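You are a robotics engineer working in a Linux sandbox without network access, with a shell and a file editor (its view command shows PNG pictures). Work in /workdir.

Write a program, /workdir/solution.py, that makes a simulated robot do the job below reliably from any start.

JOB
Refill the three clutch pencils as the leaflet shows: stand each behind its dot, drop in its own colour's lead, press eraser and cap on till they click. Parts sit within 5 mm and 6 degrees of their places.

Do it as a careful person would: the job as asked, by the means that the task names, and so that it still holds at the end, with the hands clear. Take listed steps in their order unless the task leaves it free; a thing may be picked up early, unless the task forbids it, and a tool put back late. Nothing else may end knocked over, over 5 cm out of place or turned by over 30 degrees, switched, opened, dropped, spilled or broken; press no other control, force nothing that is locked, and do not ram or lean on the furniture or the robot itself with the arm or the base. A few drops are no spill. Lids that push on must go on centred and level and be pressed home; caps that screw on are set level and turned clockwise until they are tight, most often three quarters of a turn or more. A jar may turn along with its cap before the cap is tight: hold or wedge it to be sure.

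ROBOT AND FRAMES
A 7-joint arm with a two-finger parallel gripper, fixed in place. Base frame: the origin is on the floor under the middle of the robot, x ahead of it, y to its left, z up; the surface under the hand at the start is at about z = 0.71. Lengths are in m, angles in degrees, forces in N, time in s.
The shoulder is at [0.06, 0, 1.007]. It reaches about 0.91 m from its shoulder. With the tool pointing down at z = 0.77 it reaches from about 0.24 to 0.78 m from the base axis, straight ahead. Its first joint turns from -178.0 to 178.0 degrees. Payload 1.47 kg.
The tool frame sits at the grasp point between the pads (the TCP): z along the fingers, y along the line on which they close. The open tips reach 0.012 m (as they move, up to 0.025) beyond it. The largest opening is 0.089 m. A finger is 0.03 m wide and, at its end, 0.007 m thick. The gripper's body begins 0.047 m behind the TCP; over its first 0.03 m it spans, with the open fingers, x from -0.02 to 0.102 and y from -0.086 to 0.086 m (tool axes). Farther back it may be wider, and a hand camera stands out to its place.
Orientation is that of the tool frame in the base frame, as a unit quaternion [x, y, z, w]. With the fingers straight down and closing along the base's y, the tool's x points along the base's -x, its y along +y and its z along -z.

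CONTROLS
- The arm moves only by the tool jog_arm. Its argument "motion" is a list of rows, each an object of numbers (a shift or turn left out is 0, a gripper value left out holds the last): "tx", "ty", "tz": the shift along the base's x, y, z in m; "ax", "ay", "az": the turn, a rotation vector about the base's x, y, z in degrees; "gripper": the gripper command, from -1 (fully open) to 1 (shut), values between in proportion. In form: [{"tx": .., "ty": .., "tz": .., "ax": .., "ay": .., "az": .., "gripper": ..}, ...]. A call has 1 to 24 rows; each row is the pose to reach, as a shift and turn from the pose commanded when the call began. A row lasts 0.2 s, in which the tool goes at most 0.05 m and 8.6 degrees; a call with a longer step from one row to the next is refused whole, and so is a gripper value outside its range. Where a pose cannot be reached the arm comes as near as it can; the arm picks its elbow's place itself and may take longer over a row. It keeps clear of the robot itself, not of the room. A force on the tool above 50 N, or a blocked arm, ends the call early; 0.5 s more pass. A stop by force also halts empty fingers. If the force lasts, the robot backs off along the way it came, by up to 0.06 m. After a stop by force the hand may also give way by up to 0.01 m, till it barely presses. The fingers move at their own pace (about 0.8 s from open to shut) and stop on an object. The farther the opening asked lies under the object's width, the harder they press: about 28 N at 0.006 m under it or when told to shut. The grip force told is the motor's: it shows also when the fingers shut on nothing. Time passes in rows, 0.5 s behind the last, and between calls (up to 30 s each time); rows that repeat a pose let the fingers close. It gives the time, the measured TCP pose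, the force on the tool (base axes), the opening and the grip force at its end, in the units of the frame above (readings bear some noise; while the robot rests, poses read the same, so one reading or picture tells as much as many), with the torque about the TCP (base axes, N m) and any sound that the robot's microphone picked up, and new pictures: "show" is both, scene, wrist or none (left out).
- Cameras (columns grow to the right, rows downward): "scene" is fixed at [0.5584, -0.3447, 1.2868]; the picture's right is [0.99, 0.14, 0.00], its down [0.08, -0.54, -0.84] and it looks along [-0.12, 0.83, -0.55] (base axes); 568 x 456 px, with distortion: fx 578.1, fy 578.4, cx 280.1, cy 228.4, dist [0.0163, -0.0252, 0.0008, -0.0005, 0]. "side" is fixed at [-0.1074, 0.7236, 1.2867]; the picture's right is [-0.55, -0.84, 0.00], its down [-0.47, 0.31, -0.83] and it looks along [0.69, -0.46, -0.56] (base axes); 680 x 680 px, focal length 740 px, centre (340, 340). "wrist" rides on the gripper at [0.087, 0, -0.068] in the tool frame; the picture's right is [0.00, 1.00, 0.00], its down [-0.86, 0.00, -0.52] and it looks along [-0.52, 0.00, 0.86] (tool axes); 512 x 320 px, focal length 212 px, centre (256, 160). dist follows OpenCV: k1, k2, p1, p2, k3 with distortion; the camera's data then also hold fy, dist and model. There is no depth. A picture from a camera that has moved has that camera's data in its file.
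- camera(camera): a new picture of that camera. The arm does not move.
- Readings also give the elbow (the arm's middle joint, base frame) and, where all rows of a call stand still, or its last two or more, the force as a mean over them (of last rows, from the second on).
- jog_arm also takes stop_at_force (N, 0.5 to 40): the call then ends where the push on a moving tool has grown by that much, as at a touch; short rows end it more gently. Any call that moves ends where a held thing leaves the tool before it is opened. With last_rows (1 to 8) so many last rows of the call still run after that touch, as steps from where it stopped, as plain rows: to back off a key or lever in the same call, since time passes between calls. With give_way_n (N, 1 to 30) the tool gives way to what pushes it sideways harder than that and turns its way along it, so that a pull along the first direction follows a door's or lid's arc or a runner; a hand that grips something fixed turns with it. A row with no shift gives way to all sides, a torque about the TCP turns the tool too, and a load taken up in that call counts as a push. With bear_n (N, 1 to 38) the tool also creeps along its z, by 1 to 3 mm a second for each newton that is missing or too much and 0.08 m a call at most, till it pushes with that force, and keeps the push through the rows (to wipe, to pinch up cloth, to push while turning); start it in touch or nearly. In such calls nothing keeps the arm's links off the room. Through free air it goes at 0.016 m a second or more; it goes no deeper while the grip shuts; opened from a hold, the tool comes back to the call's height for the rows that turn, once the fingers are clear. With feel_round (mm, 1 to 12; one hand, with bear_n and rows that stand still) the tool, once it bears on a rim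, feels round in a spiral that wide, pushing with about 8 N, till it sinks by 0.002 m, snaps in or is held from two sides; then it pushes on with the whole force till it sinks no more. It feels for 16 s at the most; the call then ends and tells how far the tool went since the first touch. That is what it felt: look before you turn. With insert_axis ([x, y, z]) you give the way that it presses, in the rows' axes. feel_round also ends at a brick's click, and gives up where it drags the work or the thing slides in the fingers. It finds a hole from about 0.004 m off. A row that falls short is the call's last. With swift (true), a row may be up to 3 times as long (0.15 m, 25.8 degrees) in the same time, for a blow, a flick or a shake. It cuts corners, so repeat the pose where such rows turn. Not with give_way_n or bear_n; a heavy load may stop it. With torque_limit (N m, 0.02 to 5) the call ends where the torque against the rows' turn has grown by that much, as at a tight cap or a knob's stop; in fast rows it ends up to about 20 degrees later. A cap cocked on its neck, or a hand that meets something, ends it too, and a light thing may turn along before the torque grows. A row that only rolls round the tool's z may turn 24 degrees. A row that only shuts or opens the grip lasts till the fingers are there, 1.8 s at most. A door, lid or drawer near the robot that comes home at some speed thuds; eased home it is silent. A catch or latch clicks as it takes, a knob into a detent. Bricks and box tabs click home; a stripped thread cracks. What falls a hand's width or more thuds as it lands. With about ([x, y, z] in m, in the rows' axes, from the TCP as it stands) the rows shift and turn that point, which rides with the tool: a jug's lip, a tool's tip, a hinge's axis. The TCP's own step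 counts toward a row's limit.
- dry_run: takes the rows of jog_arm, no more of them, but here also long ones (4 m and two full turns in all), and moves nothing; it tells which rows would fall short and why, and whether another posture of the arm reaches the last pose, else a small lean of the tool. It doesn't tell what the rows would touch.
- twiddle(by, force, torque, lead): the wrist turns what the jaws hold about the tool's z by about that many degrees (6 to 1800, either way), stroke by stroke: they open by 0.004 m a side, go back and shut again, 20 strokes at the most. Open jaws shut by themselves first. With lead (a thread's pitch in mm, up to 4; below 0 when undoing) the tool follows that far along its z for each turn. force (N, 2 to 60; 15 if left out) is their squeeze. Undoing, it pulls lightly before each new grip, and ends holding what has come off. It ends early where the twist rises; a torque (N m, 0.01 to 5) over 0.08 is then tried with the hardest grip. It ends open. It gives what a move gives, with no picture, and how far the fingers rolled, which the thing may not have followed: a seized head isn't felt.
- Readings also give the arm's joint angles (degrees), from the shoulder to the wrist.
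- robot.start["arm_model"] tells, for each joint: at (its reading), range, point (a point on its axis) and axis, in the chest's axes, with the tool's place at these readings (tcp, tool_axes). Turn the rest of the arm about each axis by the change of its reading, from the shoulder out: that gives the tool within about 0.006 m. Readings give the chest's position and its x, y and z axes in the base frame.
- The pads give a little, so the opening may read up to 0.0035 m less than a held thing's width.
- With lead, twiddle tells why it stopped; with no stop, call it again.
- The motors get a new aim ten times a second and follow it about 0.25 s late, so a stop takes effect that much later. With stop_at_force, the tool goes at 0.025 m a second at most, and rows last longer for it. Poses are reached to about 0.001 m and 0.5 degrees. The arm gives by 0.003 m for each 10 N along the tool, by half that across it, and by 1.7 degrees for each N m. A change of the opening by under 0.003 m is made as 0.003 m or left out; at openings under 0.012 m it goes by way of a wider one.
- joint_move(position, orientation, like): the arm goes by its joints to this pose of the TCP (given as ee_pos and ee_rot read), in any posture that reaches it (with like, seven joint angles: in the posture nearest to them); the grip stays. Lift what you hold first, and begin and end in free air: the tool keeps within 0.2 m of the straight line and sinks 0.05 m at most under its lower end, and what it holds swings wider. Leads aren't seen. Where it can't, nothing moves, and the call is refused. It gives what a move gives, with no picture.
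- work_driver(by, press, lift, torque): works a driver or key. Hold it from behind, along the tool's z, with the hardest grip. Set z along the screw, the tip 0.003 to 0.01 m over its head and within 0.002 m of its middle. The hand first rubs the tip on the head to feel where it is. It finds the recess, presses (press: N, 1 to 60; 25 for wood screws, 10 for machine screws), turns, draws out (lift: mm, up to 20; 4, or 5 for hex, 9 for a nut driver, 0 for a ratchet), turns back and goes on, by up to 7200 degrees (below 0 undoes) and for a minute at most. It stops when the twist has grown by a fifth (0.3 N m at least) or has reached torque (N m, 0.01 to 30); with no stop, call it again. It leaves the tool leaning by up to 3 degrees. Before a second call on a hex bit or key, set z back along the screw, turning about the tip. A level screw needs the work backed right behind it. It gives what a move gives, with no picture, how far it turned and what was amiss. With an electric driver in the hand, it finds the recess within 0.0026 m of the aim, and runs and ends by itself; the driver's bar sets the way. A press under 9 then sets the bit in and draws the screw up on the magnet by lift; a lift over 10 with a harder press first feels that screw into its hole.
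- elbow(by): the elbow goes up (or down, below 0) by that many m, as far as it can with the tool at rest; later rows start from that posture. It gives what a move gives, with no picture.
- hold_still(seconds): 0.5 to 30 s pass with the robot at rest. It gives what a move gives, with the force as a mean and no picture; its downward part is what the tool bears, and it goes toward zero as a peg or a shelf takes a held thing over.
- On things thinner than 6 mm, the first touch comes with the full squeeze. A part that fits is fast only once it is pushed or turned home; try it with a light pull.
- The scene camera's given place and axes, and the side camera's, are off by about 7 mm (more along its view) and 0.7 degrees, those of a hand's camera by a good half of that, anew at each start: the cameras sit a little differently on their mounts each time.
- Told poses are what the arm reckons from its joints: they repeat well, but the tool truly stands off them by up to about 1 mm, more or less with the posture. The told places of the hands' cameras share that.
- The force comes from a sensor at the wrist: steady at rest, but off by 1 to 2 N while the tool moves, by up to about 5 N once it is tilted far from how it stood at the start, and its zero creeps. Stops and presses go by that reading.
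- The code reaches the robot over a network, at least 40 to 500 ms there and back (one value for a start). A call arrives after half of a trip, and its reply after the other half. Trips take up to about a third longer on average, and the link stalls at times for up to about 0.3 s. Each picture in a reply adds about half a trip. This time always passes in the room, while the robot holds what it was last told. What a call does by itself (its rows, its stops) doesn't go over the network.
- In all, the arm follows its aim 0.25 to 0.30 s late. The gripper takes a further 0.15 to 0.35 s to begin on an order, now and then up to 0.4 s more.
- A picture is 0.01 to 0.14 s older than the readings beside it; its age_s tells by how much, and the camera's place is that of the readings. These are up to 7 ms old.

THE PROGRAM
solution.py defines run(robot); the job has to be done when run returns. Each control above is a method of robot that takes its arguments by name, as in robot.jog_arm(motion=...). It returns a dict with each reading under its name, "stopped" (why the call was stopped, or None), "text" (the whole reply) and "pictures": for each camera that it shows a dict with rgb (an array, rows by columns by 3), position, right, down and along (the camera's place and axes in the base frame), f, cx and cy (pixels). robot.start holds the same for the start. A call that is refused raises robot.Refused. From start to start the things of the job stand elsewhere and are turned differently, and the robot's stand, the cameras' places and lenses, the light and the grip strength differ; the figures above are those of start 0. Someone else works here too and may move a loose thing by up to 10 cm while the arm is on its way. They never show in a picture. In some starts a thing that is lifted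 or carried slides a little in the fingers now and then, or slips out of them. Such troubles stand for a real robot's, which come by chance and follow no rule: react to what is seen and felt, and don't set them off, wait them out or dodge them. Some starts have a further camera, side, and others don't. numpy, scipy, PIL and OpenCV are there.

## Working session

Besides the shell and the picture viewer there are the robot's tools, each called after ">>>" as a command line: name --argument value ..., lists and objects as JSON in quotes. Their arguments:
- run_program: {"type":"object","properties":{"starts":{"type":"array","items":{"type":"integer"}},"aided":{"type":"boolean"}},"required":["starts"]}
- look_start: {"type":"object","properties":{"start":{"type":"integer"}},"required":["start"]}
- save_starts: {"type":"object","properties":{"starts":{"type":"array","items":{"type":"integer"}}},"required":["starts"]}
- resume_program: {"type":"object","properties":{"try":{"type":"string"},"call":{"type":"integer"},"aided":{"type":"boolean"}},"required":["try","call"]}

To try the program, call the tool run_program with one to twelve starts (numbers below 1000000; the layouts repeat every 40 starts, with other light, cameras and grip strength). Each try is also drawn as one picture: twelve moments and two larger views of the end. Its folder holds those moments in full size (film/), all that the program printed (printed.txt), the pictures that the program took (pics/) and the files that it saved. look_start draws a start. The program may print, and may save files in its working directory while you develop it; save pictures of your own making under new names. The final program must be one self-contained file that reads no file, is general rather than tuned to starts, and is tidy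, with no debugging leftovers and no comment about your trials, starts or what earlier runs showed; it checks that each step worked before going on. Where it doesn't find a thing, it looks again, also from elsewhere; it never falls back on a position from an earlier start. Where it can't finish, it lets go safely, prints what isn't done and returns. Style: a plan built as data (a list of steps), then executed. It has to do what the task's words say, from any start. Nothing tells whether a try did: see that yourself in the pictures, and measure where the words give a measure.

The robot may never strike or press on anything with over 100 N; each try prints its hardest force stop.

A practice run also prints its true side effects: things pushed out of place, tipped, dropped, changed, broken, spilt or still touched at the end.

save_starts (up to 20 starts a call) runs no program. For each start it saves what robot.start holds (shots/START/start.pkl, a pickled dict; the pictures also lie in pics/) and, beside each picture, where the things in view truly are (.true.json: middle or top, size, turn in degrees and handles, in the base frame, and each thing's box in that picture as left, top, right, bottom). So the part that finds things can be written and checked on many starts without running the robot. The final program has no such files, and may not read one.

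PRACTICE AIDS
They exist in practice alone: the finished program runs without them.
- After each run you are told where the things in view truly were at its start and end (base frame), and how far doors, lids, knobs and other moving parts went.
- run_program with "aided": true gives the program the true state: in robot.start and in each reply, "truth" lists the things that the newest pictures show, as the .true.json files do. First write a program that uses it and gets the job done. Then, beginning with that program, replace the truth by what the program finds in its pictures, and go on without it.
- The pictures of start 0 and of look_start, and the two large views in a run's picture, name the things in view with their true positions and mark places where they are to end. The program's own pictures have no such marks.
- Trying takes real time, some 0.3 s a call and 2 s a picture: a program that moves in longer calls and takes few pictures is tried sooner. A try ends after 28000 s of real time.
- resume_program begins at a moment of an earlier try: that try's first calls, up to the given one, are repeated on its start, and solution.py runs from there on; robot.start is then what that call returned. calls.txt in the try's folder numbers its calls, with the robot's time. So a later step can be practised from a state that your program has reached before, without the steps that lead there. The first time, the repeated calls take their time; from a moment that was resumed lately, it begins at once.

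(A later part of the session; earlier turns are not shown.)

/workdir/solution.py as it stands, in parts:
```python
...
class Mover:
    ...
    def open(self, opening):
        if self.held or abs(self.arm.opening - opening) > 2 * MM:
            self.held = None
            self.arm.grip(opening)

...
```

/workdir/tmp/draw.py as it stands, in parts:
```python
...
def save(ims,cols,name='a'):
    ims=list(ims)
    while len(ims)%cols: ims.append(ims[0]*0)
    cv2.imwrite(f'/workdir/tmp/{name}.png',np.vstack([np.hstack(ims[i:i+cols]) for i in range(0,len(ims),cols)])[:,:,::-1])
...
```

View /workdir/tmp/m164b.png

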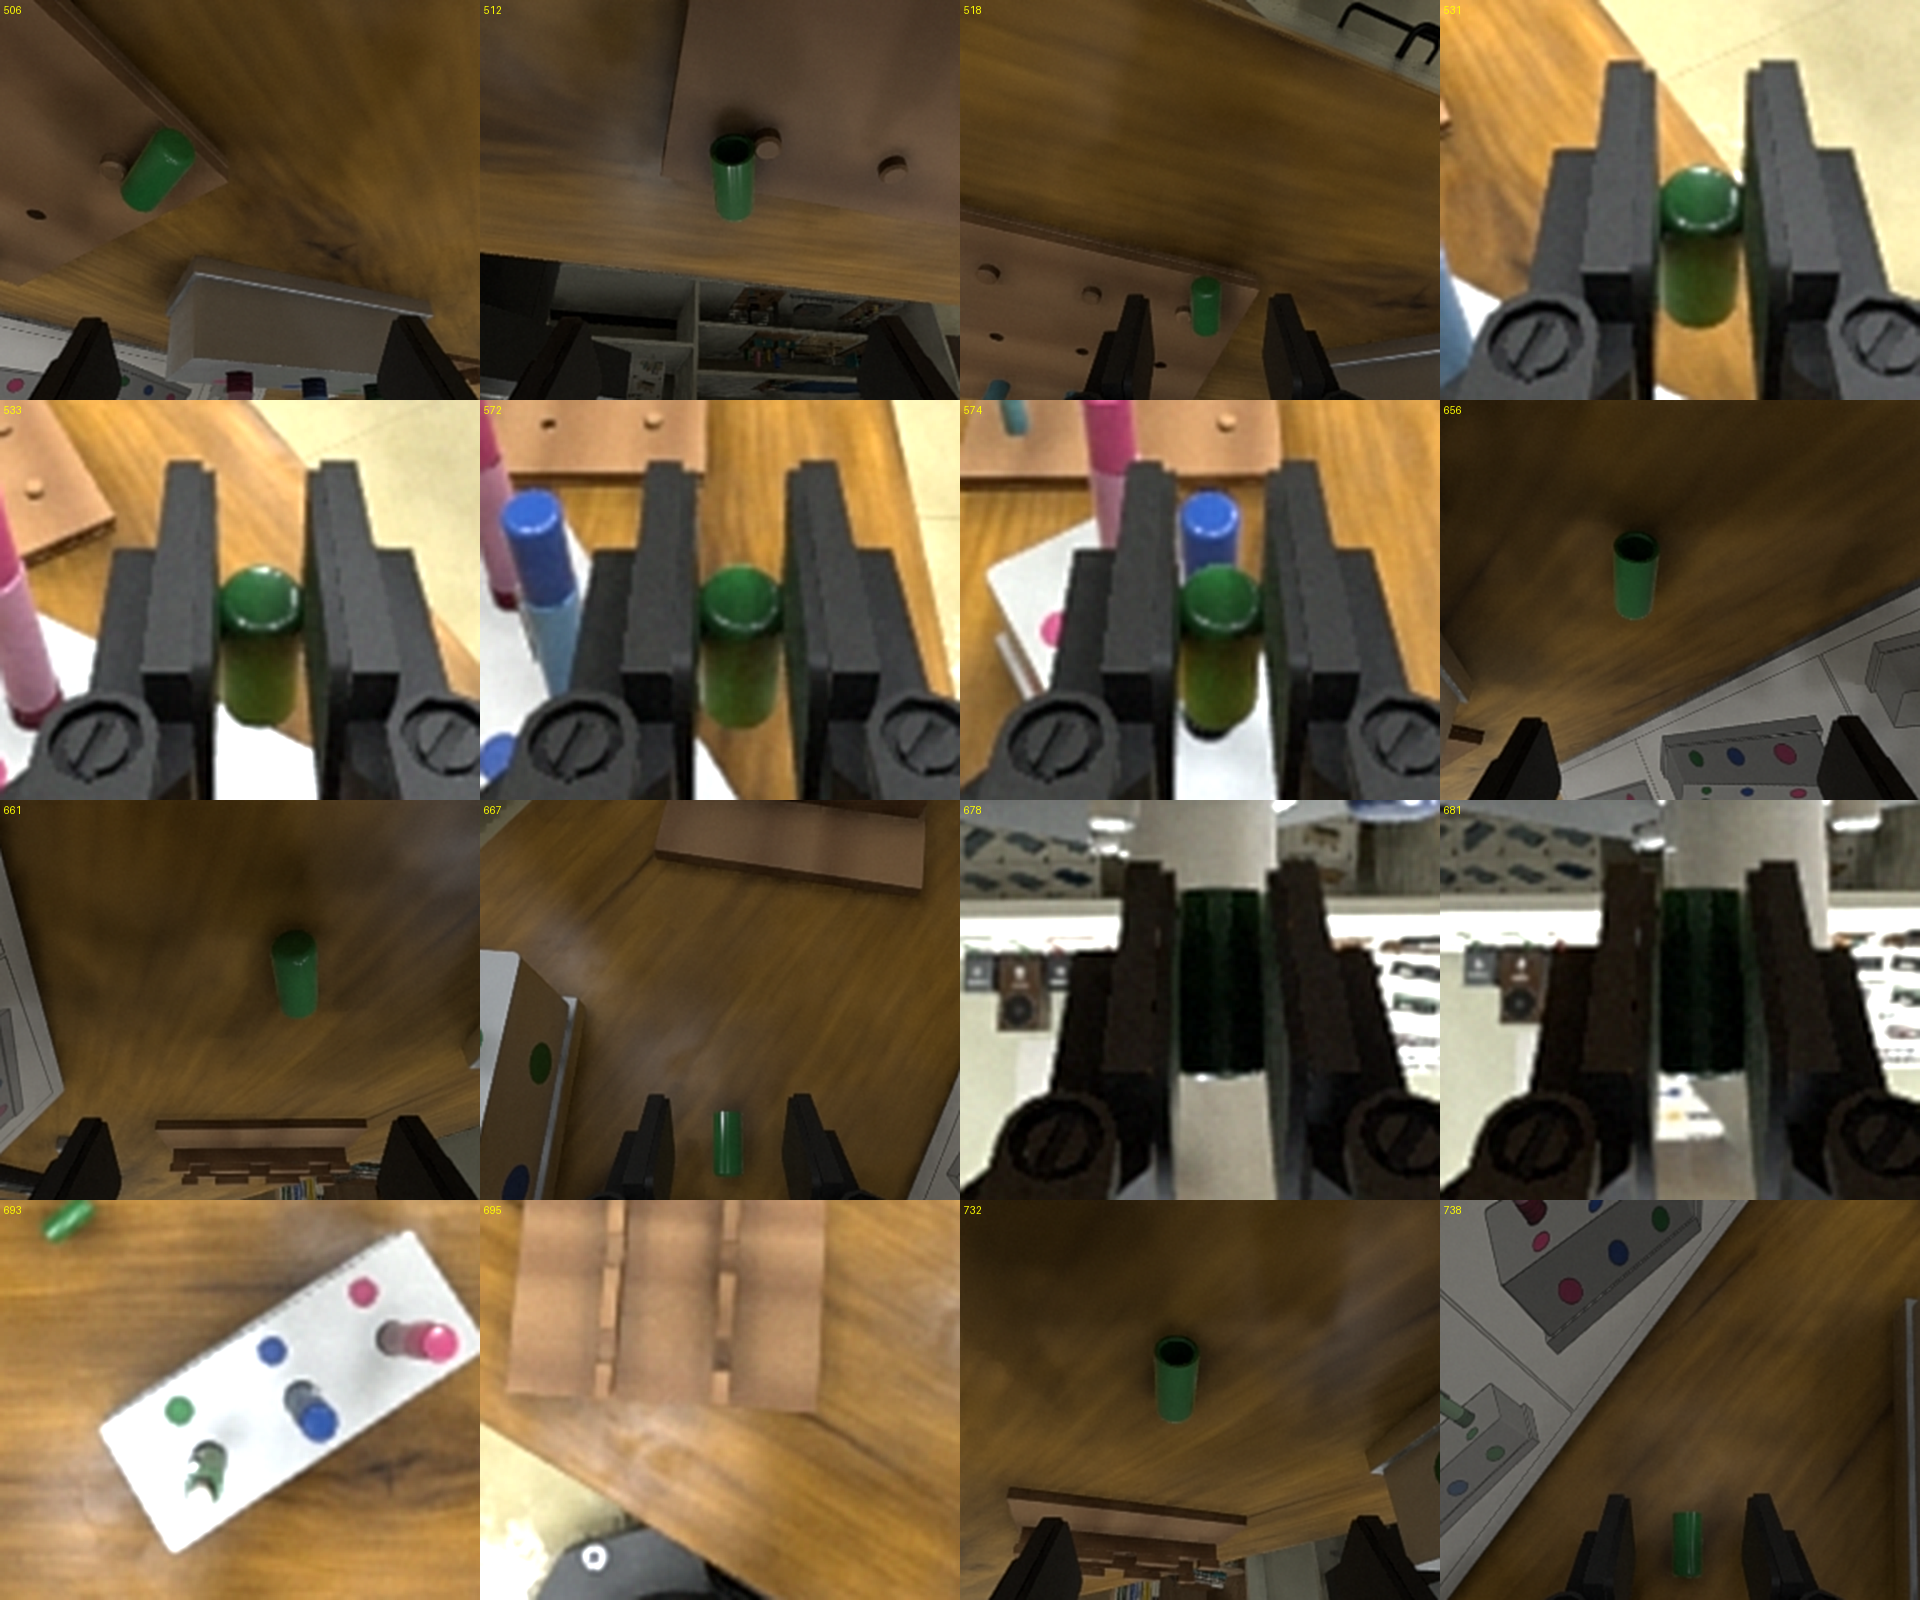

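```bash
cd /workdir && python3 - <<'E'
from PIL import Image, ImageDraw
names=['678','681','751','753']
W=Image.new('RGB',(2*768,2*480))
for i,n in enumerate(names):
    im=Image.open(f'runs/035_start164/pics/{n}_wrist.png').convert('RGB').resize((768,480),Image.LANCZOS)
    ImageDraw.Draw(im).text((4,4),n,fill='yellow')
    W.paste(im,((i%2)*768,(i//2)*480))
W.save('tmp/m164c.png')
E
sed -n 652,792p solution.py; sed -n 1052,1380p solution.py
```

```text
        miss = misses(amounts)
        slopes = np.array([misses(amounts + step) - miss for step in 1e-4 * np.eye(len(amounts))]) / 1e-4
        weighted = slopes * weights / (1 + (miss / (share * tolerance)) ** 2)
        amounts = amounts - np.linalg.solve(weighted @ slopes.T + np.eye(len(amounts)), weighted @ miss + amounts)
    return amounts


def fit(thing, views, others, slack, reaches=(8, 5, 3, 2), pivot=None, trust=(1.0, 1.0)):
    """The thing moved till its outline lies on the pictures' edges, and the share of it that does.

    `trust` weighs the edges that face left or right, and those that face up or down, in the pictures.
    """
    if not views:
        return thing, 0.0
    start, pivot, amounts = thing.pose, thing.middle if pivot is None else pivot, np.zeros(7)
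    eyes = [view.pose for view in views]
    for reach in reaches:
        edges = [find_edges(view, thing, others, reach) for view in views]
        weights = np.concatenate([e.weights for e in edges])

        def misses(amounts):
            pose = slack.apply(start, pivot, amounts)
            return np.concatenate([e.misses(pose, eye) for e, eye in zip(edges, eyes)]) + 0.1 * amounts[6]

        amounts = solve(misses, weights * (np.vstack([e.normals for e in edges]) ** 2 @ trust), amounts, 0.3 * reach)
        thing = thing.posed(slack.apply(start, pivot, amounts))
    return thing, float(np.sum(weights * np.exp(-misses(amounts) ** 2)) / (len(weights) + 3))


def likeness(thing, views, others):
    """How well a part's outline covers its colour in the views: what both cover as a share of what either does."""
    colour, both, either = "white" if thing.kind == "eraser" else thing.colour, 0.0, 10.0
    for view in views:
        depth = view.render(view.patches([piece for piece in thing.pieces if piece.colour == colour], thing.pose))
        body, shown = np.isfinite(depth), depth < view.depth(others) + MM
        size = 2 * round(9 * MM * view.camera.focal / length(view.pose.pos - thing.middle)) + 1
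        around = (cv2.dilate(shown.astype(np.uint8), np.ones((size, size))) > 0) & ~body
        around &= np.isinf(view.depth([other for other in others if other.kind not in ("rack", "rest")]))
        if shown.any() and around.any():
            ground = min(np.median(view.shade(colour)[around]) + 0.05, 0.4)
            inside, outside = (ramp(view.shade(colour)[pixels], ground, 0.8).sum() for pixels in (shown, around))
            both, either = both + inside, either + shown.sum() + outside
    return float(both / either)


def match(part, views, others, slack, reaches=(8, 5, 3, 2), pivot=None):
    """The part as fitted, and how well the views bear it out, from 0 to 1."""
    near, share = fit(part, views, others, slack, reaches, pivot)
    return near, 0.3 * share + 0.7 * likeness(near, views, others)


def shows_bare(part, views, others, least):
    """Whether an eraser shows by that share of its outline; where only its metal is lit it has no colour of its own."""
    return part.kind == "eraser" and fit(Thing(part.kind, "any", part.pose), views, others, SEATED, (3, 2))[1] > least


# --------------------------------------------------------------------------- searching pictures

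def probes(kind, colour):
    """Groups of points in a thing's frame: their weight, and the colour that they show (or don't, below 0)."""
    def grid(xs, ys, zs):
        return np.array(list(product(xs, ys, zs)), float) * MM

    def rim(x, y, z):
        return np.vstack([grid((-x, x), np.linspace(-y, y, 5)[1:-1], [z]),
                          grid(np.linspace(-x, x, 5)[1:-1], (-y, y), [z])])

    if kind == "stand":
        return [(0.4, "paint", grid((-50, 0, 50), [DOT_ROW], [56])),
                (0.2, "dark", grid((-50, 0, 50), [HOLE_ROW], [56])),
                (0.4, "white", grid((-75, -25, 25, 75), (-22, 22), [56])), (-0.4, "white", rim(105, 52, 56))]
    if kind == "rack":
        return [(0.5, "teal", grid((-45, 0, 45), [50], (24, 40))), (0.5, "brown", rim(68, 68, 11)),
                (-0.5, "brown", rim(86, 86, 11))]
    if kind == "leaflet":
        def board(xs, ups):
            return np.array([(x, LEAFLET_FOOT + up * LEAFLET_SLOPE, up) for x in xs for up in ups]) * MM
        return [(1, "white", np.vstack([board(range(-200, 201, 50), [8]), board((-200, 200), (40, 80))])),
                (-0.5, "white", grid(range(-200, 201, 50), [-108], [0])),
                (-0.5, "white", board((-222, 222), (8, 40, 80)))]
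    size, aside = LENGTH[kind] / MM, RADIUS[kind] / MM + 5
    first, last = {"pencil": (16, 106), "lead": (4, 91), "eraser": (2, 14), "cap": (4, 24)}[kind]
    along = np.linspace(first, last, 3 + (last - first) // 15)
    inside, outside = ("white", "other") if kind == "eraser" else (colour, colour)
    return [(1, inside, grid([0], [0], along)), (-0.6, outside, grid((-aside, aside), [0], along)),
            (-0.4, outside, grid([0], [0], (-4, size + 4)))]


class Search:
    """Lays the views over each other on level planes, and slides things' probes across them."""

    def __init__(self, views, others, middle, reach, cell=2 * MM, blind=("leaflet",)):
        """The pixels that show things of the kinds `blind` are left out, whatever is in front of them."""
        self.views, self.depths, self.planes = views, [view.depth(others) for view in views], {}
        for view, depth in zip(views, self.depths):
            covered = np.isfinite(view.depth([thing for thing in others if thing.kind in blind]))
            depth[cv2.dilate(covered.astype(np.uint8), np.ones((5, 5))) > 0] = 0
        self.cell, self.corner, self.count = cell, np.array(middle[:2]) - reach, round(2 * reach / cell)

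    def plane(self, colour, height):
        if (colour, height) not in self.planes:
            total = np.zeros((self.count, self.count, 2), np.float32)
            for view, depth in zip(self.views, self.depths):
                eye, camera = view.pose, view.camera
                away = (height - eye.pos[2]) / np.minimum(camera.rays @ eye.rot[2], -1e-6)
                seen = ((away > 0) & (away < 1.5) & (away < depth + 2 * MM)).astype(np.float32)
                lens = np.array([[camera.focal, 0, camera.centre[0]], [0, camera.focal, camera.centre[1]], [0, 0, 1]])
                warp = lens @ np.column_stack([eye.rot[0] * self.cell, eye.rot[1] * self.cell,
                                               eye.to_local(np.r_[self.corner, height])])
                total += cv2.warpPerspective(np.dstack([seen * view.shade(colour), seen]), warp, total.shape[:2],
                                             flags=cv2.INTER_LINEAR | cv2.WARP_INVERSE_MAP)
            self.planes[colour, height] = total[..., 0] / (total[..., 1] + 0.3)
        return self.planes[colour, height]

    def near_wood(self, height):
        """The cells that show wood round them; beyond these, glare on the floor may look like a white part."""
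        return cv2.blur(self.plane("wood", height), (round(0.12 / self.cell),) * 2) > 0.12

    def find(self, kind, colour, poses, count=1, where=True):
        """The best places for the thing among those cells; it takes one of the poses, shifted level."""
        best, which = np.full((self.count, self.count), -1, np.float32), np.zeros((self.count, self.count), int)
        for index, pose in enumerate(poses):
            score = np.zeros_like(best)
            for weight, shade, points in probes(kind, colour):
                for x, y, z in pose.to_world(points):
                    i, j = round(y / self.cell), round(x / self.cell)
                    if max(abs(i), abs(j)) < self.count:
                        part = self.plane(shade, round(z / 0.003) * 0.003)[max(i, 0):self.count + min(i, 0),
                                                                           max(j, 0):self.count + min(j, 0)]
                        score[max(-i, 0):, max(-j, 0):][:part.shape[0], :part.shape[1]] += weight / len(points) * part
            which[score > best] = index
            best = np.maximum(best, score)
        found, best = [], np.pad(np.where(where, best, -1)[8:-8, 8:-8], 8, constant_values=-1)
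        for _ in range(count):
            i, j = np.unravel_index(np.argmax(best), best.shape)
            shift = np.r_[self.corner + np.array([j, i]) * self.cell, 0]
            found.append((float(best[i, j]), Thing(kind, colour, poses[which[i, j]].shifted(shift))))
            cv2.circle(best, (int(j), int(i)), round(0.012 / self.cell), -1, -1)
        return found


FREE_END = {"pencil": (57, 52, 64, 75), "lead": (58, 50, 68), "eraser": (8.5,), "cap": (11.5, 8.5)}
# Where else along its length it may be held, in mm.
SPARE_GRIP = {"pencil": (63, 35, 90, 20, 108), "lead": (48, 25, 70, 8, 87),
              "eraser": (12.5, 7.5, 3), "cap": (14, 5, 22)}
# How far from the middle of the pads it may then sit, in mm; and the hand's leans and its tilts away from the arm.
SPARE_EDGES = (0, -6, 6, -9, 9, -11, 11, -12.5, 12.5, -14, 14, -15, 15, -16, 16)
SPARE_SLANTS = [(0, 4), (0, 8), (0, 12)] + [(lean, 0) for lean in (0, 5, -5, 9, -9, 12, -12, 25, -25, 40)]
# The leans of the hand for taking a lying and a standing part, and what each costs.
LYING_LEANS = {45: 0.0, 37: 0.2, 55: 0.4, 30: 0.5, 26: 1.0, 65: 1.2, 18: 2.0,
               -30: 1.6, -26: 1.8, -37: 2.0, -18: 2.2, -10: 2.6}
STANDING_LEANS = {15: 0.0, 0: 0.3, 30: 0.5, -15: 1.0, 45: 1.2}
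# Heights over the table for carrying: as low as things allow, or above all of them but the leaflet.
LOW_LEVELS, HIGH_LEVEL = (0.025, 0.045, 0.065, 0.09), 0.175
LOW_STEP = 0.012
MOST_STRAIN = 6.0
FAILED = math.inf, None


def cheapest(options, judge, usual=0.6):
    """The lowest cost and the best result of judge(option) -> (extra cost, result) over (cost, option) pairs."""
    lowest, best = FAILED
    for cost, option in sorted(options, key=lambda pair: pair[0]):
        if cost + usual >= lowest:
            break
        extra, result = judge(option)
        if cost + extra < lowest:
            lowest, best = cost + extra, result
    return lowest, best


def upright_lean(held):
    """The lean of the hand at which the part in it stands upright."""
    return math.degrees(math.atan2(held.axis[0], -held.axis[2]))


def fitting_holds(part, floor):
    """Costs and poses of the hand that take a part so that it can be set in, lower end first."""
    tip = fingertip(2 * RADIUS[part.kind])
    for rank, free in enumerate(np.array(FREE_END[part.kind]) * MM):
        if part.lying:
            for lean, cost in LYING_LEANS.items():
                way, slope = np.sign(lean), math.radians(abs(lean))
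                height = max(free, (6.8 + 2.2 / math.tan(slope)) * MM)
                depth = min(part.at(height)[2] - floor, 12 * MM)
                run = min(depth / math.sin(slope), 2 * FINGER_EDGE)
                outlet = way * (run - FINGER_EDGE), 0, tip - (depth - run * math.sin(slope)) / math.cos(slope)
                if height < LENGTH[part.kind] - 4.5 * MM:
                    rot = hand_axes(bearing(-way * part.axis), lean)
                    yield cost + rank / 2, pose_with(outlet, part.at(height), rot)
        elif part.axis[2] > 0:
            for side, (lean, cost), edge in product(range(0, 360, 15), STANDING_LEANS.items(), (0, -10, 10)):
                yield (cost + rank / 2 + abs(edge) / 40,
                       pose_with((edge * MM, 0, tip), part.at(free), hand_axes(side, lean)))


def spare_holds(part, floor, sides, outward):
    """Costs and poses of the hand that take a part anyhow, to lay it down elsewhere."""
    for side, (lean, tilt), (rank, height) in product(sides, SPARE_SLANTS, enumerate(SPARE_GRIP[part.kind])):
        rot = turn(heading(outward - 90), tilt) @ hand_axes(side, lean)
        skew = math.degrees(math.asin(min(abs(rot[:, 1] @ part.axis), 1.0)))
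        if rank and (skew > 45 or not part.lying):
            continue
        if not part.lying:
            contacts = np.array([part.middle - UP * (LENGTH[part.kind] / 2 - 4 * MM)])
        elif skew > 45:
            contacts = np.array([part.at(0), part.top])
        else:
            contacts = np.array([part.at(height * MM)])
        width = LENGTH[part.kind] if skew > 45 else 2 * RADIUS[part.kind]
        middle, tip = contacts.mean(0), fingertip(width)
        corners = np.array(list(product((-FINGER_EDGE, FINGER_EDGE), np.array([-1, 1]) * (width / 2 + 10 * MM), [tip])))
        for edge in np.array(SPARE_EDGES if part.lying else (-11,)) * MM:
            pose = pose_with((edge, 0, tip), middle, rot)
            pose.pos += rot[:, 2] * min((pose.to_world(corners)[:, 2].min() - floor) / -rot[2, 2], 12 * MM)
            local = pose.to_local(contacts)
            margin = min(FINGER_EDGE - np.abs(local[:, 0]).max(), tip - local[:, 2].max())
            if margin > (-1.2 if skew > 45 else 0.3) * MM:
                awry = min(skew, 90 - skew) / 25 + abs(lean) / 40 + tilt / 15 + rank * 0.7
                yield 3 * math.exp(-margin / (1.5 * MM)) + awry, pose


@dataclass
class Station:
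    """A pose to work in, with the fingers' opening; the hand comes down to it from a pose above everything."""
    pose: Pose
    opening: float
    above: Pose
    posture: np.ndarray


class Planner:
    """Finds poses and ways that keep the hand off the things of the scene."""

    def __init__(self, start, camera, scene):
        self.kinematics, self.camera, self.scene, self.shunned = Kinematics(start), camera, scene, []

    def outward(self, point):
        return bearing(point - self.kinematics.shoulder)

    def obstacles(self):
        leaflet = self.scene.get("leaflet")
        return self.scene.things + ([Thing("backdrop", None, leaflet.pose)] if leaflet else [])

    @staticmethod
    def cloud(opening, held=None):
        hand = hand_cloud(round(opening, 3))
        return hand if held is None else np.vstack([hand, held.pose.to_world(held.corners)])

    def room(self, pose, cloud, ignore=()):
        """The free space between the hand and the things, less the berth of each; below 0 where there is none."""
        points, free = pose.to_world(cloud), 0.03
        for thing in sorted(self.obstacles(), key=lambda thing: length(thing.middle - pose.pos)):
            if free >= 0 and thing not in ignore:
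                low = points[points[:, 2] < thing.pose.pos[2] + thing.bounds[1, 2] + 0.03]
                free = min(free, thing.distance(low) - BERTH[thing.kind])
        return free

    def forearm_room(self, posture):
        elbow, wrist, _ = self.kinematics.forward(posture)
        line = np.linspace(elbow[0], wrist[0], 8)
        return min([line[:, 2].min() - self.scene.table - 0.08] +
                   [thing.distance(line, 0.2) - 0.075 for thing in self.obstacles()])

    def reaches(self, pose):
        return self.kinematics.posture(pose)[1] < MOST_STRAIN

    def above(self, pose, cloud, level=HIGH_LEVEL):
        """The pose raised till the hand and its load are over the level."""
        return pose.shifted(UP * max(0.0, self.scene.table + level - pose.to_world(cloud)[:, 2].min()))

    def station(self, pose, opening, held=None, ignore=(), room=0.0, floor=0.0):
        """The cost of working in the pose, and its station."""
        if any(length(pose.pos - p.pos) < 0.04 and length(turn_vector(pose.rot @ p.rot.T)) < 20 for p in self.shunned):
            return FAILED
        hand = self.cloud(opening)
        if pose.to_world(hand)[:, 2].min() < self.scene.table + floor - 0.3 * MM:
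            return FAILED
        free = self.room(pose, hand, ignore) - room
        if free < 0:
            return FAILED
        posture, strain = self.kinematics.posture(pose)
        if strain > MOST_STRAIN or self.forearm_room(posture) < 0:
            return FAILED
        above = self.above(pose, self.cloud(opening, held))
        high_posture, high_strain = self.kinematics.posture(above, posture)
        if high_posture is None or np.abs(high_posture - posture).max() > 70:
            return FAILED
        risk = 3 * math.exp(-free / (1.5 * MM)) + 6 * (room > 0 and self.scene.margin(pose.to_world(hand)) < 5 * MM)
        return max(strain, high_strain) + risk, Station(pose, opening, above, high_posture)

    def route(self, start, goal, cloud):
        """A clear way by the joints, as a list of postures: straight, or else with the arm drawn back and up."""
        back = np.array([0, -1.0, 0, 0, 0, 0, 0])
        ways = [[goal]] + [[(start + goal) / 2 + by * back, goal] for by in (10, 25)]
        for way in ways + [[start + by * back, goal + by * back, goal] for by in (12, 25, 40)]:
            legs = zip([start] + way, way)
            path = np.vstack([np.linspace(a, b, int(np.abs(b - a).max() / 8) + 2)[1:] for a, b in legs])[:-1]
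            poses = self.kinematics.forward(path)[2] if len(path) else []
            if all(p.to_world(cloud)[:, 2].min() > self.scene.table + 0.12 and self.room(p, cloud) > 8 * MM
                   for p in poses):
                return way
        return []

    def line_to(self, station, pose, joints):
        """Poses that lead straight to the station, turning as the joints would."""
        far, turned = length(station.pose.pos - pose.pos), np.abs(station.posture - joints).sum()
        count = int(max(far / LOW_STEP, turned / 6.5)) + 2
        turning = self.kinematics.forward(np.linspace(joints, station.posture, count))[2]
        return [Pose(pos, tool.rot) for pos, tool in zip(np.linspace(pose.pos, station.pose.pos, count), turning)]

    @staticmethod
    def line_toward(thing, pose):
        """Poses that lead level, without turning, to a hand's width from the thing."""
        shift = (thing.pose.pos - pose.pos) * [1, 1, 0]
        line = [pose.shifted(unit(shift) * run) for run in np.arange(0, length(shift), LOW_STEP)]
        return list(takewhile(lambda p: thing.distance(np.array([[*p.pos[:2], thing.pose.pos[2]]]), 0.1) > 0.07, line))

    def low_way(self, line, cloud):
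        """The line's poses, no higher than need be and as far as there is room, so that what slips out stays near."""
        def clear(pose):
            return (self.reaches(pose) and self.room(pose, cloud) > 8 * MM
                    and self.scene.margin(pose.to_world(cloud)) > 5 * MM)

        best = []
        for level in LOW_LEVELS:
            if len(best) < len(line):
                best = max(best, list(takewhile(clear, (self.above(pose, cloud, level) for pose in line))), key=len)
        return best

    def hidden(self, pose, target):
        """Whether something else stands between the hand's camera and the target."""
        eye = pose.to_world(self.camera.mount.pos)
        return any(thing.distance(target[None]) > 3 * MM and thing.hides(eye, target[None], 2 * MM)[0]
                   for thing in self.scene.things)

    def viewpoint(self, target, side, height, distance, floor):
        """A station from which the camera sees the target, about from that bearing, elevation and distance."""
        grips = [hand_axes(s, lean) for s in range(0, 360, 20) for lean in (-30, -15, 0, 15, 30, 45, 60, 75)]
        cameras = np.array(grips) @ self.camera.mount.rot
        options = []
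        for aside, higher in product((0, -20, 20, -45, 45, -80, 80, 180), (0, 15, -15, 30)):
            elevation = math.radians(np.clip(height + higher, 25, 90))
            out = heading(side + aside) * math.cos(elevation) + UP * math.sin(elevation)
            x, y, z = (-out @ cameras).T
            off = (abs(aside) * math.cos(math.radians(height)) + abs(higher)) / 12.0
            for i in np.flatnonzero((np.abs(x) < 0.5 * z) & (y > -0.5 * z) & (y < 0.15 * z)):
                options += [(off + 3 * (x[i] ** 2 + (y[i] + 0.1) ** 2) + 6 * math.log(far),
                             (target + out * distance * far, grips[i])) for far in (1, 1.2, 1.5, 2, 2.6)]

        def judge(option):
            pose = pose_with(self.camera.mount.pos, *option)
            cost, station = self.station(pose, WIDE_OPEN, room=14 * MM, floor=floor)
            return cost + 6 * bool(station and self.hidden(station.pose, target)), station

        return cheapest(options, judge)[1]

    def setting(self, held, seat, ignore=(), floor=9 * MM):
        """The cost and the station for holding the part upright with its lower end at the seat."""
        lean, opening = upright_lean(held), 2 * RADIUS[held.kind] + 12 * MM
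        options = [(0.0, pose_with(held.pose.pos, seat, hand_axes(side, lean))) for side in range(0, 360, 15)]
        return cheapest(options, lambda pose: self.station(pose, opening, held, ignore, floor=floor))

    def lowest_grip(self, part):
        """How low the fingertips may be set beside the part."""
        under = self.scene.support(part.middle)
        return self.scene.ground(part.middle) + 0.3 * MM + (BERTH[under.kind] if under else 0.0)

    def grasp(self, part, pose):
        """The cost and the station for taking the part in that pose, with the fingers as wide as there is room."""
        spread = pose.to_local(part.pose.to_world(part.corners))[:, 1]
        options = [(cost, 2 * np.abs(spread).max() + spare * MM) for spare, cost in ((14, 0.0), (8, 0.5), (4.5, 1.5))]
        if self.room(pose, self.cloud(options[-1][1]), [part]) < 0:
            return FAILED
        held = part.posed(pose.seeing(part.pose))
        cost, station = cheapest(options, lambda opening: self.station(pose, opening, held, [part]))
        return cost + 2 * bool(station and self.hidden(pose.shifted(UP * 0.03), part.middle)), station

    def fitting_grasp(self, part, seat, ignore=()):
        """The best station for taking the part so that it can then be set in at the seat."""
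        settings = {}

        def judge(pose):
            cost, station = self.grasp(part, pose)
            if station:
                held = part.posed(pose.seeing(part.pose))
                key = round(upright_lean(held) / 5), *np.round(held.pose.pos / (4 * MM))
                if key not in settings:
                    settings[key] = self.setting(held, seat, ignore, 15 * MM)[0]
                cost += settings[key]
            return cost, station

        return cheapest(fitting_holds(part, self.lowest_grip(part)), judge)[1]

    def spare_grasp(self, part):
        """The best station for taking the part across or along itself, or along the edge of a fixture beside it."""
        if not part.lying:
            sides = range(0, 360, 15)
        elif LENGTH[part.kind] > 0.04:
            sides = bearing(part.axis) + np.array([0, 180])
        else:
            beside = [thing for thing in self.scene.things
                      if thing.kind in FIXTURES and thing.distance(part.middle[None]) < 0.025]
            lines = [part.axis] + [thing.pose.rot[:, 0] for thing in beside]
            sides = [bearing(line) + twist for line in lines for twist in (0, 90, 180, 270)]
        holds = spare_holds(part, self.lowest_grip(part), sides, self.outward(part.middle))
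        return cheapest(holds, lambda pose: self.grasp(part, pose))[1]

    def parking(self, held, opening, near):
        """A station for laying the part down on bare table, where it is easy to take."""
        half, spots = LENGTH[held.kind] / 2, []
        for x, y in product(np.arange(-WORK_AREA[1], WORK_AREA[1], 0.024), repeat=2):
            spot = np.r_[WORK_AREA[0][:2] + (x, y), self.scene.table]
            margin, over = self.scene.margin(spot[None]), spot[None] + UP * 4 * MM
            free = margin > 0.04 and min(thing.distance(over, 0.2) for thing in self.obstacles()) - half
            if free > 0.015:
                cramped = max(0.0, 0.1 + half - margin) / 0.02 + max(0.0, 0.055 - free) / 0.015
                stretch = abs(length((spot - self.kinematics.shoulder)[:2]) - 0.54) / 0.1
                spots.append((cramped + stretch + length((spot - near)[:2]) / 0.2, spot))
        spots = sorted(spots, key=lambda pair: pair[0])[:40]
        level = upright_lean(held) - 90 * np.sign(upright_lean(held))
        cloud, options = self.cloud(opening, held), []
        for lean in (level, 0, 12, -12, 25, -25, 40, 55, 65):
            pose = Pose(np.zeros(3), hand_axes(0, lean))
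            part, lowest = held.posed(pose.carrying(held.pose)), pose.to_world(cloud)[:, 2].min()
            fall, steep = part.middle[2] - lowest - RADIUS[part.kind], abs(part.axis[2])
            if steep > 0.75 or fall > 0.025 + half * steep:
                continue
            for (cost, spot), aside in product(spots, (0, 30, -30, 60, -60, 90, -90, 180)):
                spin = turn(UP, self.outward(spot) + aside - bearing(-part.axis))
                options.append((cost + fall / (1.5 * MM) + 2 * steep + abs(aside) / 50,
                                Pose(spot - spin @ np.r_[part.middle[:2], lowest], spin @ pose.rot)))

        def judge(pose):
            cost, station = self.station(pose, opening + 8 * MM, held, room=8 * MM, floor=-2 * MM)
            if station:
                laid = self.scene.laid_down(held.posed(pose.carrying(held.pose)))
                holds = [hold for hold in fitting_holds(laid, self.lowest_grip(laid)) if hold[0] < 1]
                cost += min(cheapest(holds, lambda hold: self.station(hold, 0.03, room=10 * MM, floor=-MM))[0], 8)
            return cost, station

        return cheapest(options, judge, 1.2)[1]


# --------------------------------------------------------------------------- moving and looking

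EMPTY = 2 * MM


class Slipped(Trouble):
    """The part has left the fingers."""

    def __init__(self, part):
        super().__init__(f"{part} slipped out of the fingers")
        self.part = part


class Blocked(Trouble):
    """The hand didn't get to a station."""


class Missing(Trouble):
    """No search has shown the part within reach of the fingers."""


class Mover:
    """Takes the hand, and the part in it, from station to station."""

    def __init__(self, robot):
        self.arm, self.camera, self.scene = Arm(robot), Camera(robot.start), Scene()
```

View /workdir/tmp/m164c.png

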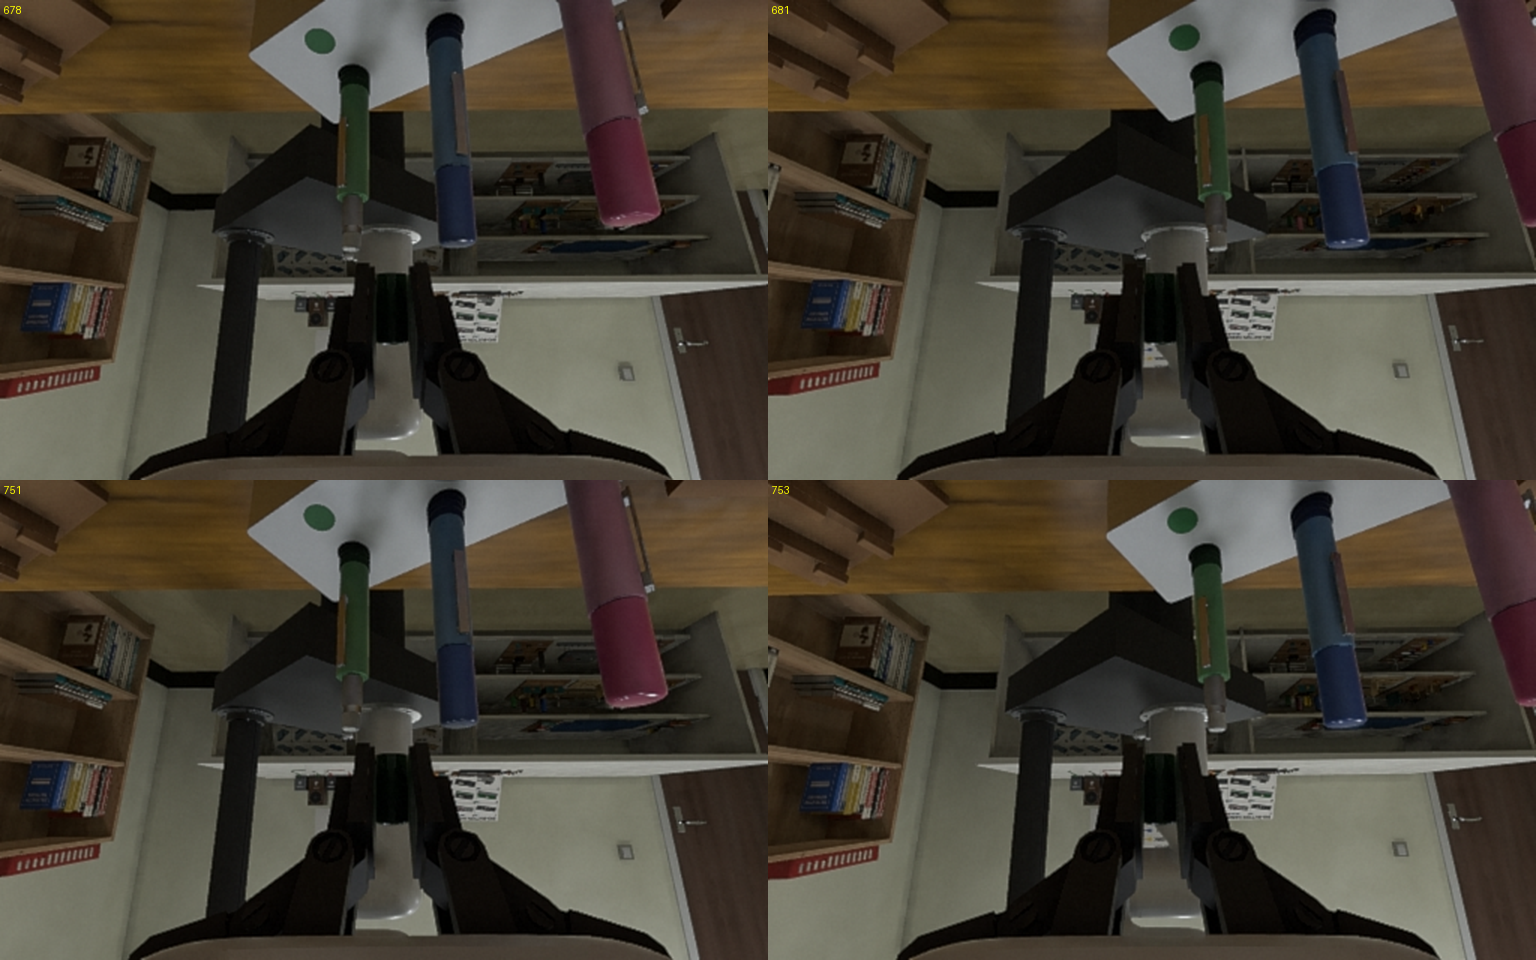

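```bash
cd /workdir && python3 build.py dev && cat build.py && ls src && cat src/*dev* 2>/dev/null | head -150; cat tmp/dl.py
```

```text
2018 lines
import re,sys,glob
dev='dev' in sys.argv
out=[open('/workdir/src/0_doc.txt').read()]
if dev: out.append("import sys; sys.path.insert(0,'/workdir/src')\n")
for f in sorted(glob.glob('/workdir/src/[a-z]_*.py'),key=lambda f:(f.split('/')[-1][0],['e_views.py','e_vision.py','e_world.py'].index(f.split('/')[-1]) if '/e_' in f else 0)):
    for l in open(f):
        if re.match(r'from [a-z]_\w+ import \*',l) or (not dev and l.rstrip().endswith('# dev')): continue
        out.append(l)
s=re.sub(r'\n{4,}','\n\n\n',''.join(out))
compile(s,'solution.py','exec')
open('/workdir/solution.py','w').write(s); print(len(s.splitlines()),'lines')
0_doc.txt
__pycache__
a_geometry.py
b_kinematics.py
c_shapes.py
d_arm.py
devlog.py
e_views.py
e_vision.py
e_world.py
f_planner.py
g_worker.py
h_plan.py
import sys,time,pickle,os
import numpy as np
np.set_printoptions(suppress=True,precision=1,linewidth=200)
_F=[None]; NOW=[0.0]; DUMP=[]; CALLS=[-1]; TRUTH=[None]
def log(*a):
    if _F[0] is None: _F[0]=open('log.txt' if '/runs/' in os.getcwd() else '/dev/null','w')
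    print('%6.1f'%NOW[0],*['%.2f'%x if isinstance(x,(float,np.floating)) else x for x in a],file=_F[0],flush=True)
    if os.environ.get('V'): print(*a)
def log_reply(r):
    NOW[0]=r['time']; CALLS[0]+=1; TRUTH[0]=r.get('truth')
    odd={k:v for k,v in r.items() if v is not None and k not in ('time','ee_pos','ee_rot','force','moment','opening','gripper_force','joint angles','elbow','chest position','chest axes','text','pictures','arm_model','truth','mean force','stops so far',"joints allow a turn about the tool's z of")}
    st=odd.pop('stopped',None)
    if st and 'by as much as was asked' not in st: odd['stopped']=st[:70]
    log('      !' if odd else '      .',CALLS[0],odd or '','STOP' if st else '','F',np.array(r['force']),'p',np.array(r['ee_pos'])*1000,'op %.1f'%(r['opening']*1000))
def dump(tag,view,things,held=None):
    DUMP.append(dict(tag=tag,truth=TRUTH[0],time=NOW[0],rgb=view.raw,tool=T(view.tool),opening=view.opening,things=[(t.kind,t.colour,T(t.pose)) for t in things],held=held and (held.kind,held.colour,T(held.pose))))
    log('    view',len(DUMP)-1,tag,'call',CALLS[0])
def save_dump(start,camera):
    if '/runs/' in os.getcwd(): pickle.dump((start,T(camera.mount),camera.gains,DUMP),open('dump.pkl','wb'))
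def T(p): return (p.pos,p.rot)

DROP={('pencil','pink'):(0,0.06,-0.06),('pencil','green'):(1,0.03,0.02),('lead','blue'):(0,-0.05,0.03),('lead','green'):(1,0.03,0.03),('cap','pink'):(1,0,0),('eraser',None):(1,0,0)}
def dev_drop(w,when):
    if TRUTH[0] is not None and w.held and DROP.get((w.held.kind,w.held.colour),[9])[0]==when:
        _,x,y=DROP.pop((w.held.kind,w.held.colour)); log('DEVDROP',w.held)
        if x: w.arm.move(w.arm.pose.shifted(np.array([x,y,0])))
        w.arm.grip(0.03); w.arm.grip(0.0); w.check_hold()
import sys,glob,pickle; sys.path.insert(0,'/workdir/tmp'); sys.path.insert(0,'/workdir/src')
from draw import *
from h_plan import *
np.set_printoptions(suppress=True,precision=1,linewidth=200)
def load(s):
    d=sorted(glob.glob('/workdir/runs/*_start%s'%s))[-1] if '_' not in str(s) else '/workdir/runs/'+s
    st,m,g,D=pickle.load(open(d+'/dump.pkl','rb')); cam=Camera(st); cam.mount=Pose(*m); cam.gains=g
    mk=lambda t:t and Thing(t[0],t[1],Pose(*t[2]))
    for r in D:
        r['held']=mk(r['held']); r['things']=[mk(t) for t in r['things']]
        r['view']=View(cam,r['rgb'],Pose(*r['tool']),r['opening'],r['held'])
    return st,cam,D
NAME={'pencil':'clutch pencil','lead':'colour lead','eraser':'eraser plug','cap':'push cap'}
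def truth(r,t):
    C=[x for x in r['truth'] or [] if x['name']==NAME[t.kind]]
    return min(C,key=lambda x:length(x['centre']-t.middle)) if C else None
```

>>> run_program --starts '[164]'

```text
start 164: the program ran to its end; ended at 1087 s after 494 calls; force stops 0; side effects: none; picture: runs/036_start164/film.png
truly, at the start (base frame, m): pencil stand middle [0.376, 0.282, 0.738], turned 167.0 degrees; clutch pencil middle [0.164, 0.478, 0.738], turned 161.0 degrees; colour lead middle [0.619, 0.159, 0.769], turned -45.0 degrees; clutch pencil middle [0.18, 0.523, 0.738], turned 161.0 degrees; colour lead middle [0.555, 0.223, 0.769], turned -45.0 degrees; clutch pencil middle [0.149, 0.433, 0.738], turned 161.0 degrees; colour lead middle [0.587, 0.191, 0.769], turned -45.0 degrees; eraser plug middle [0.681, 0.161, 0.714], turned -37.0 degrees; push cap middle [0.548, 0.089, 0.735], turned -45.0 degrees; eraser plug middle [0.551, 0.156, 0.723], turned -45.0 degrees; push cap middle [0.516, 0.12, 0.735], turned -45.0 degrees; eraser plug middle [0.613, 0.215, 0.714], turned -140.0 degrees; push cap middle [0.47, 0.147, 0.728], turned 152.0 degrees; pencil rest middle [0.162, 0.479, 0.723], turned -19.0 degrees; eraser middle [0.226, 0.622, 0.716], turned -30.0 degrees; pencil leaflet middle [0.558, 0.482, 0.843], turned -38.0 degrees
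truly, at the end (base frame, m): pencil stand middle [0.376, 0.282, 0.738], turned 167.0 degrees; clutch pencil middle [0.424, 0.265, 0.785], turned 15.0 degrees; colour lead middle [0.422, 0.265, 0.782], turned -17.0 degrees; clutch pencil middle [0.375, 0.276, 0.785], turned -2.0 degrees; colour lead middle [0.374, 0.276, 0.781], turned 165.0 degrees; clutch pencil middle [0.326, 0.288, 0.785], turned 75.0 degrees; colour lead middle [0.326, 0.288, 0.782], turned 45.0 degrees; eraser plug middle [0.374, 0.276, 0.85], turned 42.0 degrees; push cap middle [0.423, 0.264, 0.849], turned -30.0 degrees; eraser plug middle [0.423, 0.264, 0.85], turned -165.0 degrees; push cap middle [0.374, 0.276, 0.848], turned 1.0 degrees; push cap middle [0.326, 0.287, 0.849], turned 107.0 degrees; refill rack middle [0.551, 0.156, 0.735], turned -45.0 degrees; pencil leaflet middle [0.558, 0.482, 0.843], turned -38.0 degrees; pencil rest middle [0.161, 0.478, 0.723], turned -19.0 degrees; top grey drawer middle [0.34, 0.397, 0.549], slid to 0.0 (shut 0.0, open 0.4)
truly, parts that move: top grey drawer slides from 0 (shut) to 400 (open) mm: 0 at the start, 0 to 0 on the way, 0 at the end; remote volume down button slides from 0 (shut) to 2 (open) mm: -0 at the start, -0 to -0 on the way, -0 at the end
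All three pencils are refilled.
```

```bash
cd /workdir && python3 build.py && cmp solution.py tmp/final_v035.py && echo "final build restored"; cat runs/036_start164/printed.txt; grep -v '^ *[0-9.]* *\.' runs/036_start164/log.txt | tail -45 | cut -c1-220; cat runs/035_start164/pics/531_wrist.json; ls runs/035_start164
```

```text
1979 lines
final build restored
All three pencils are refilled.
{"position": [0.2856, 0.35, 1.0071], "right": [-0.9668, -0.2553, 0.001], "down": [-0.1724, 0.6496, -0.7404], "along": [0.1883, -0.7161, -0.6721], "f": 211.7, "cx": 256.0, "cy": 160.0, "age_s": 0.04}calls.txt
film
film.png
pics
printed.txt
solution.py
```

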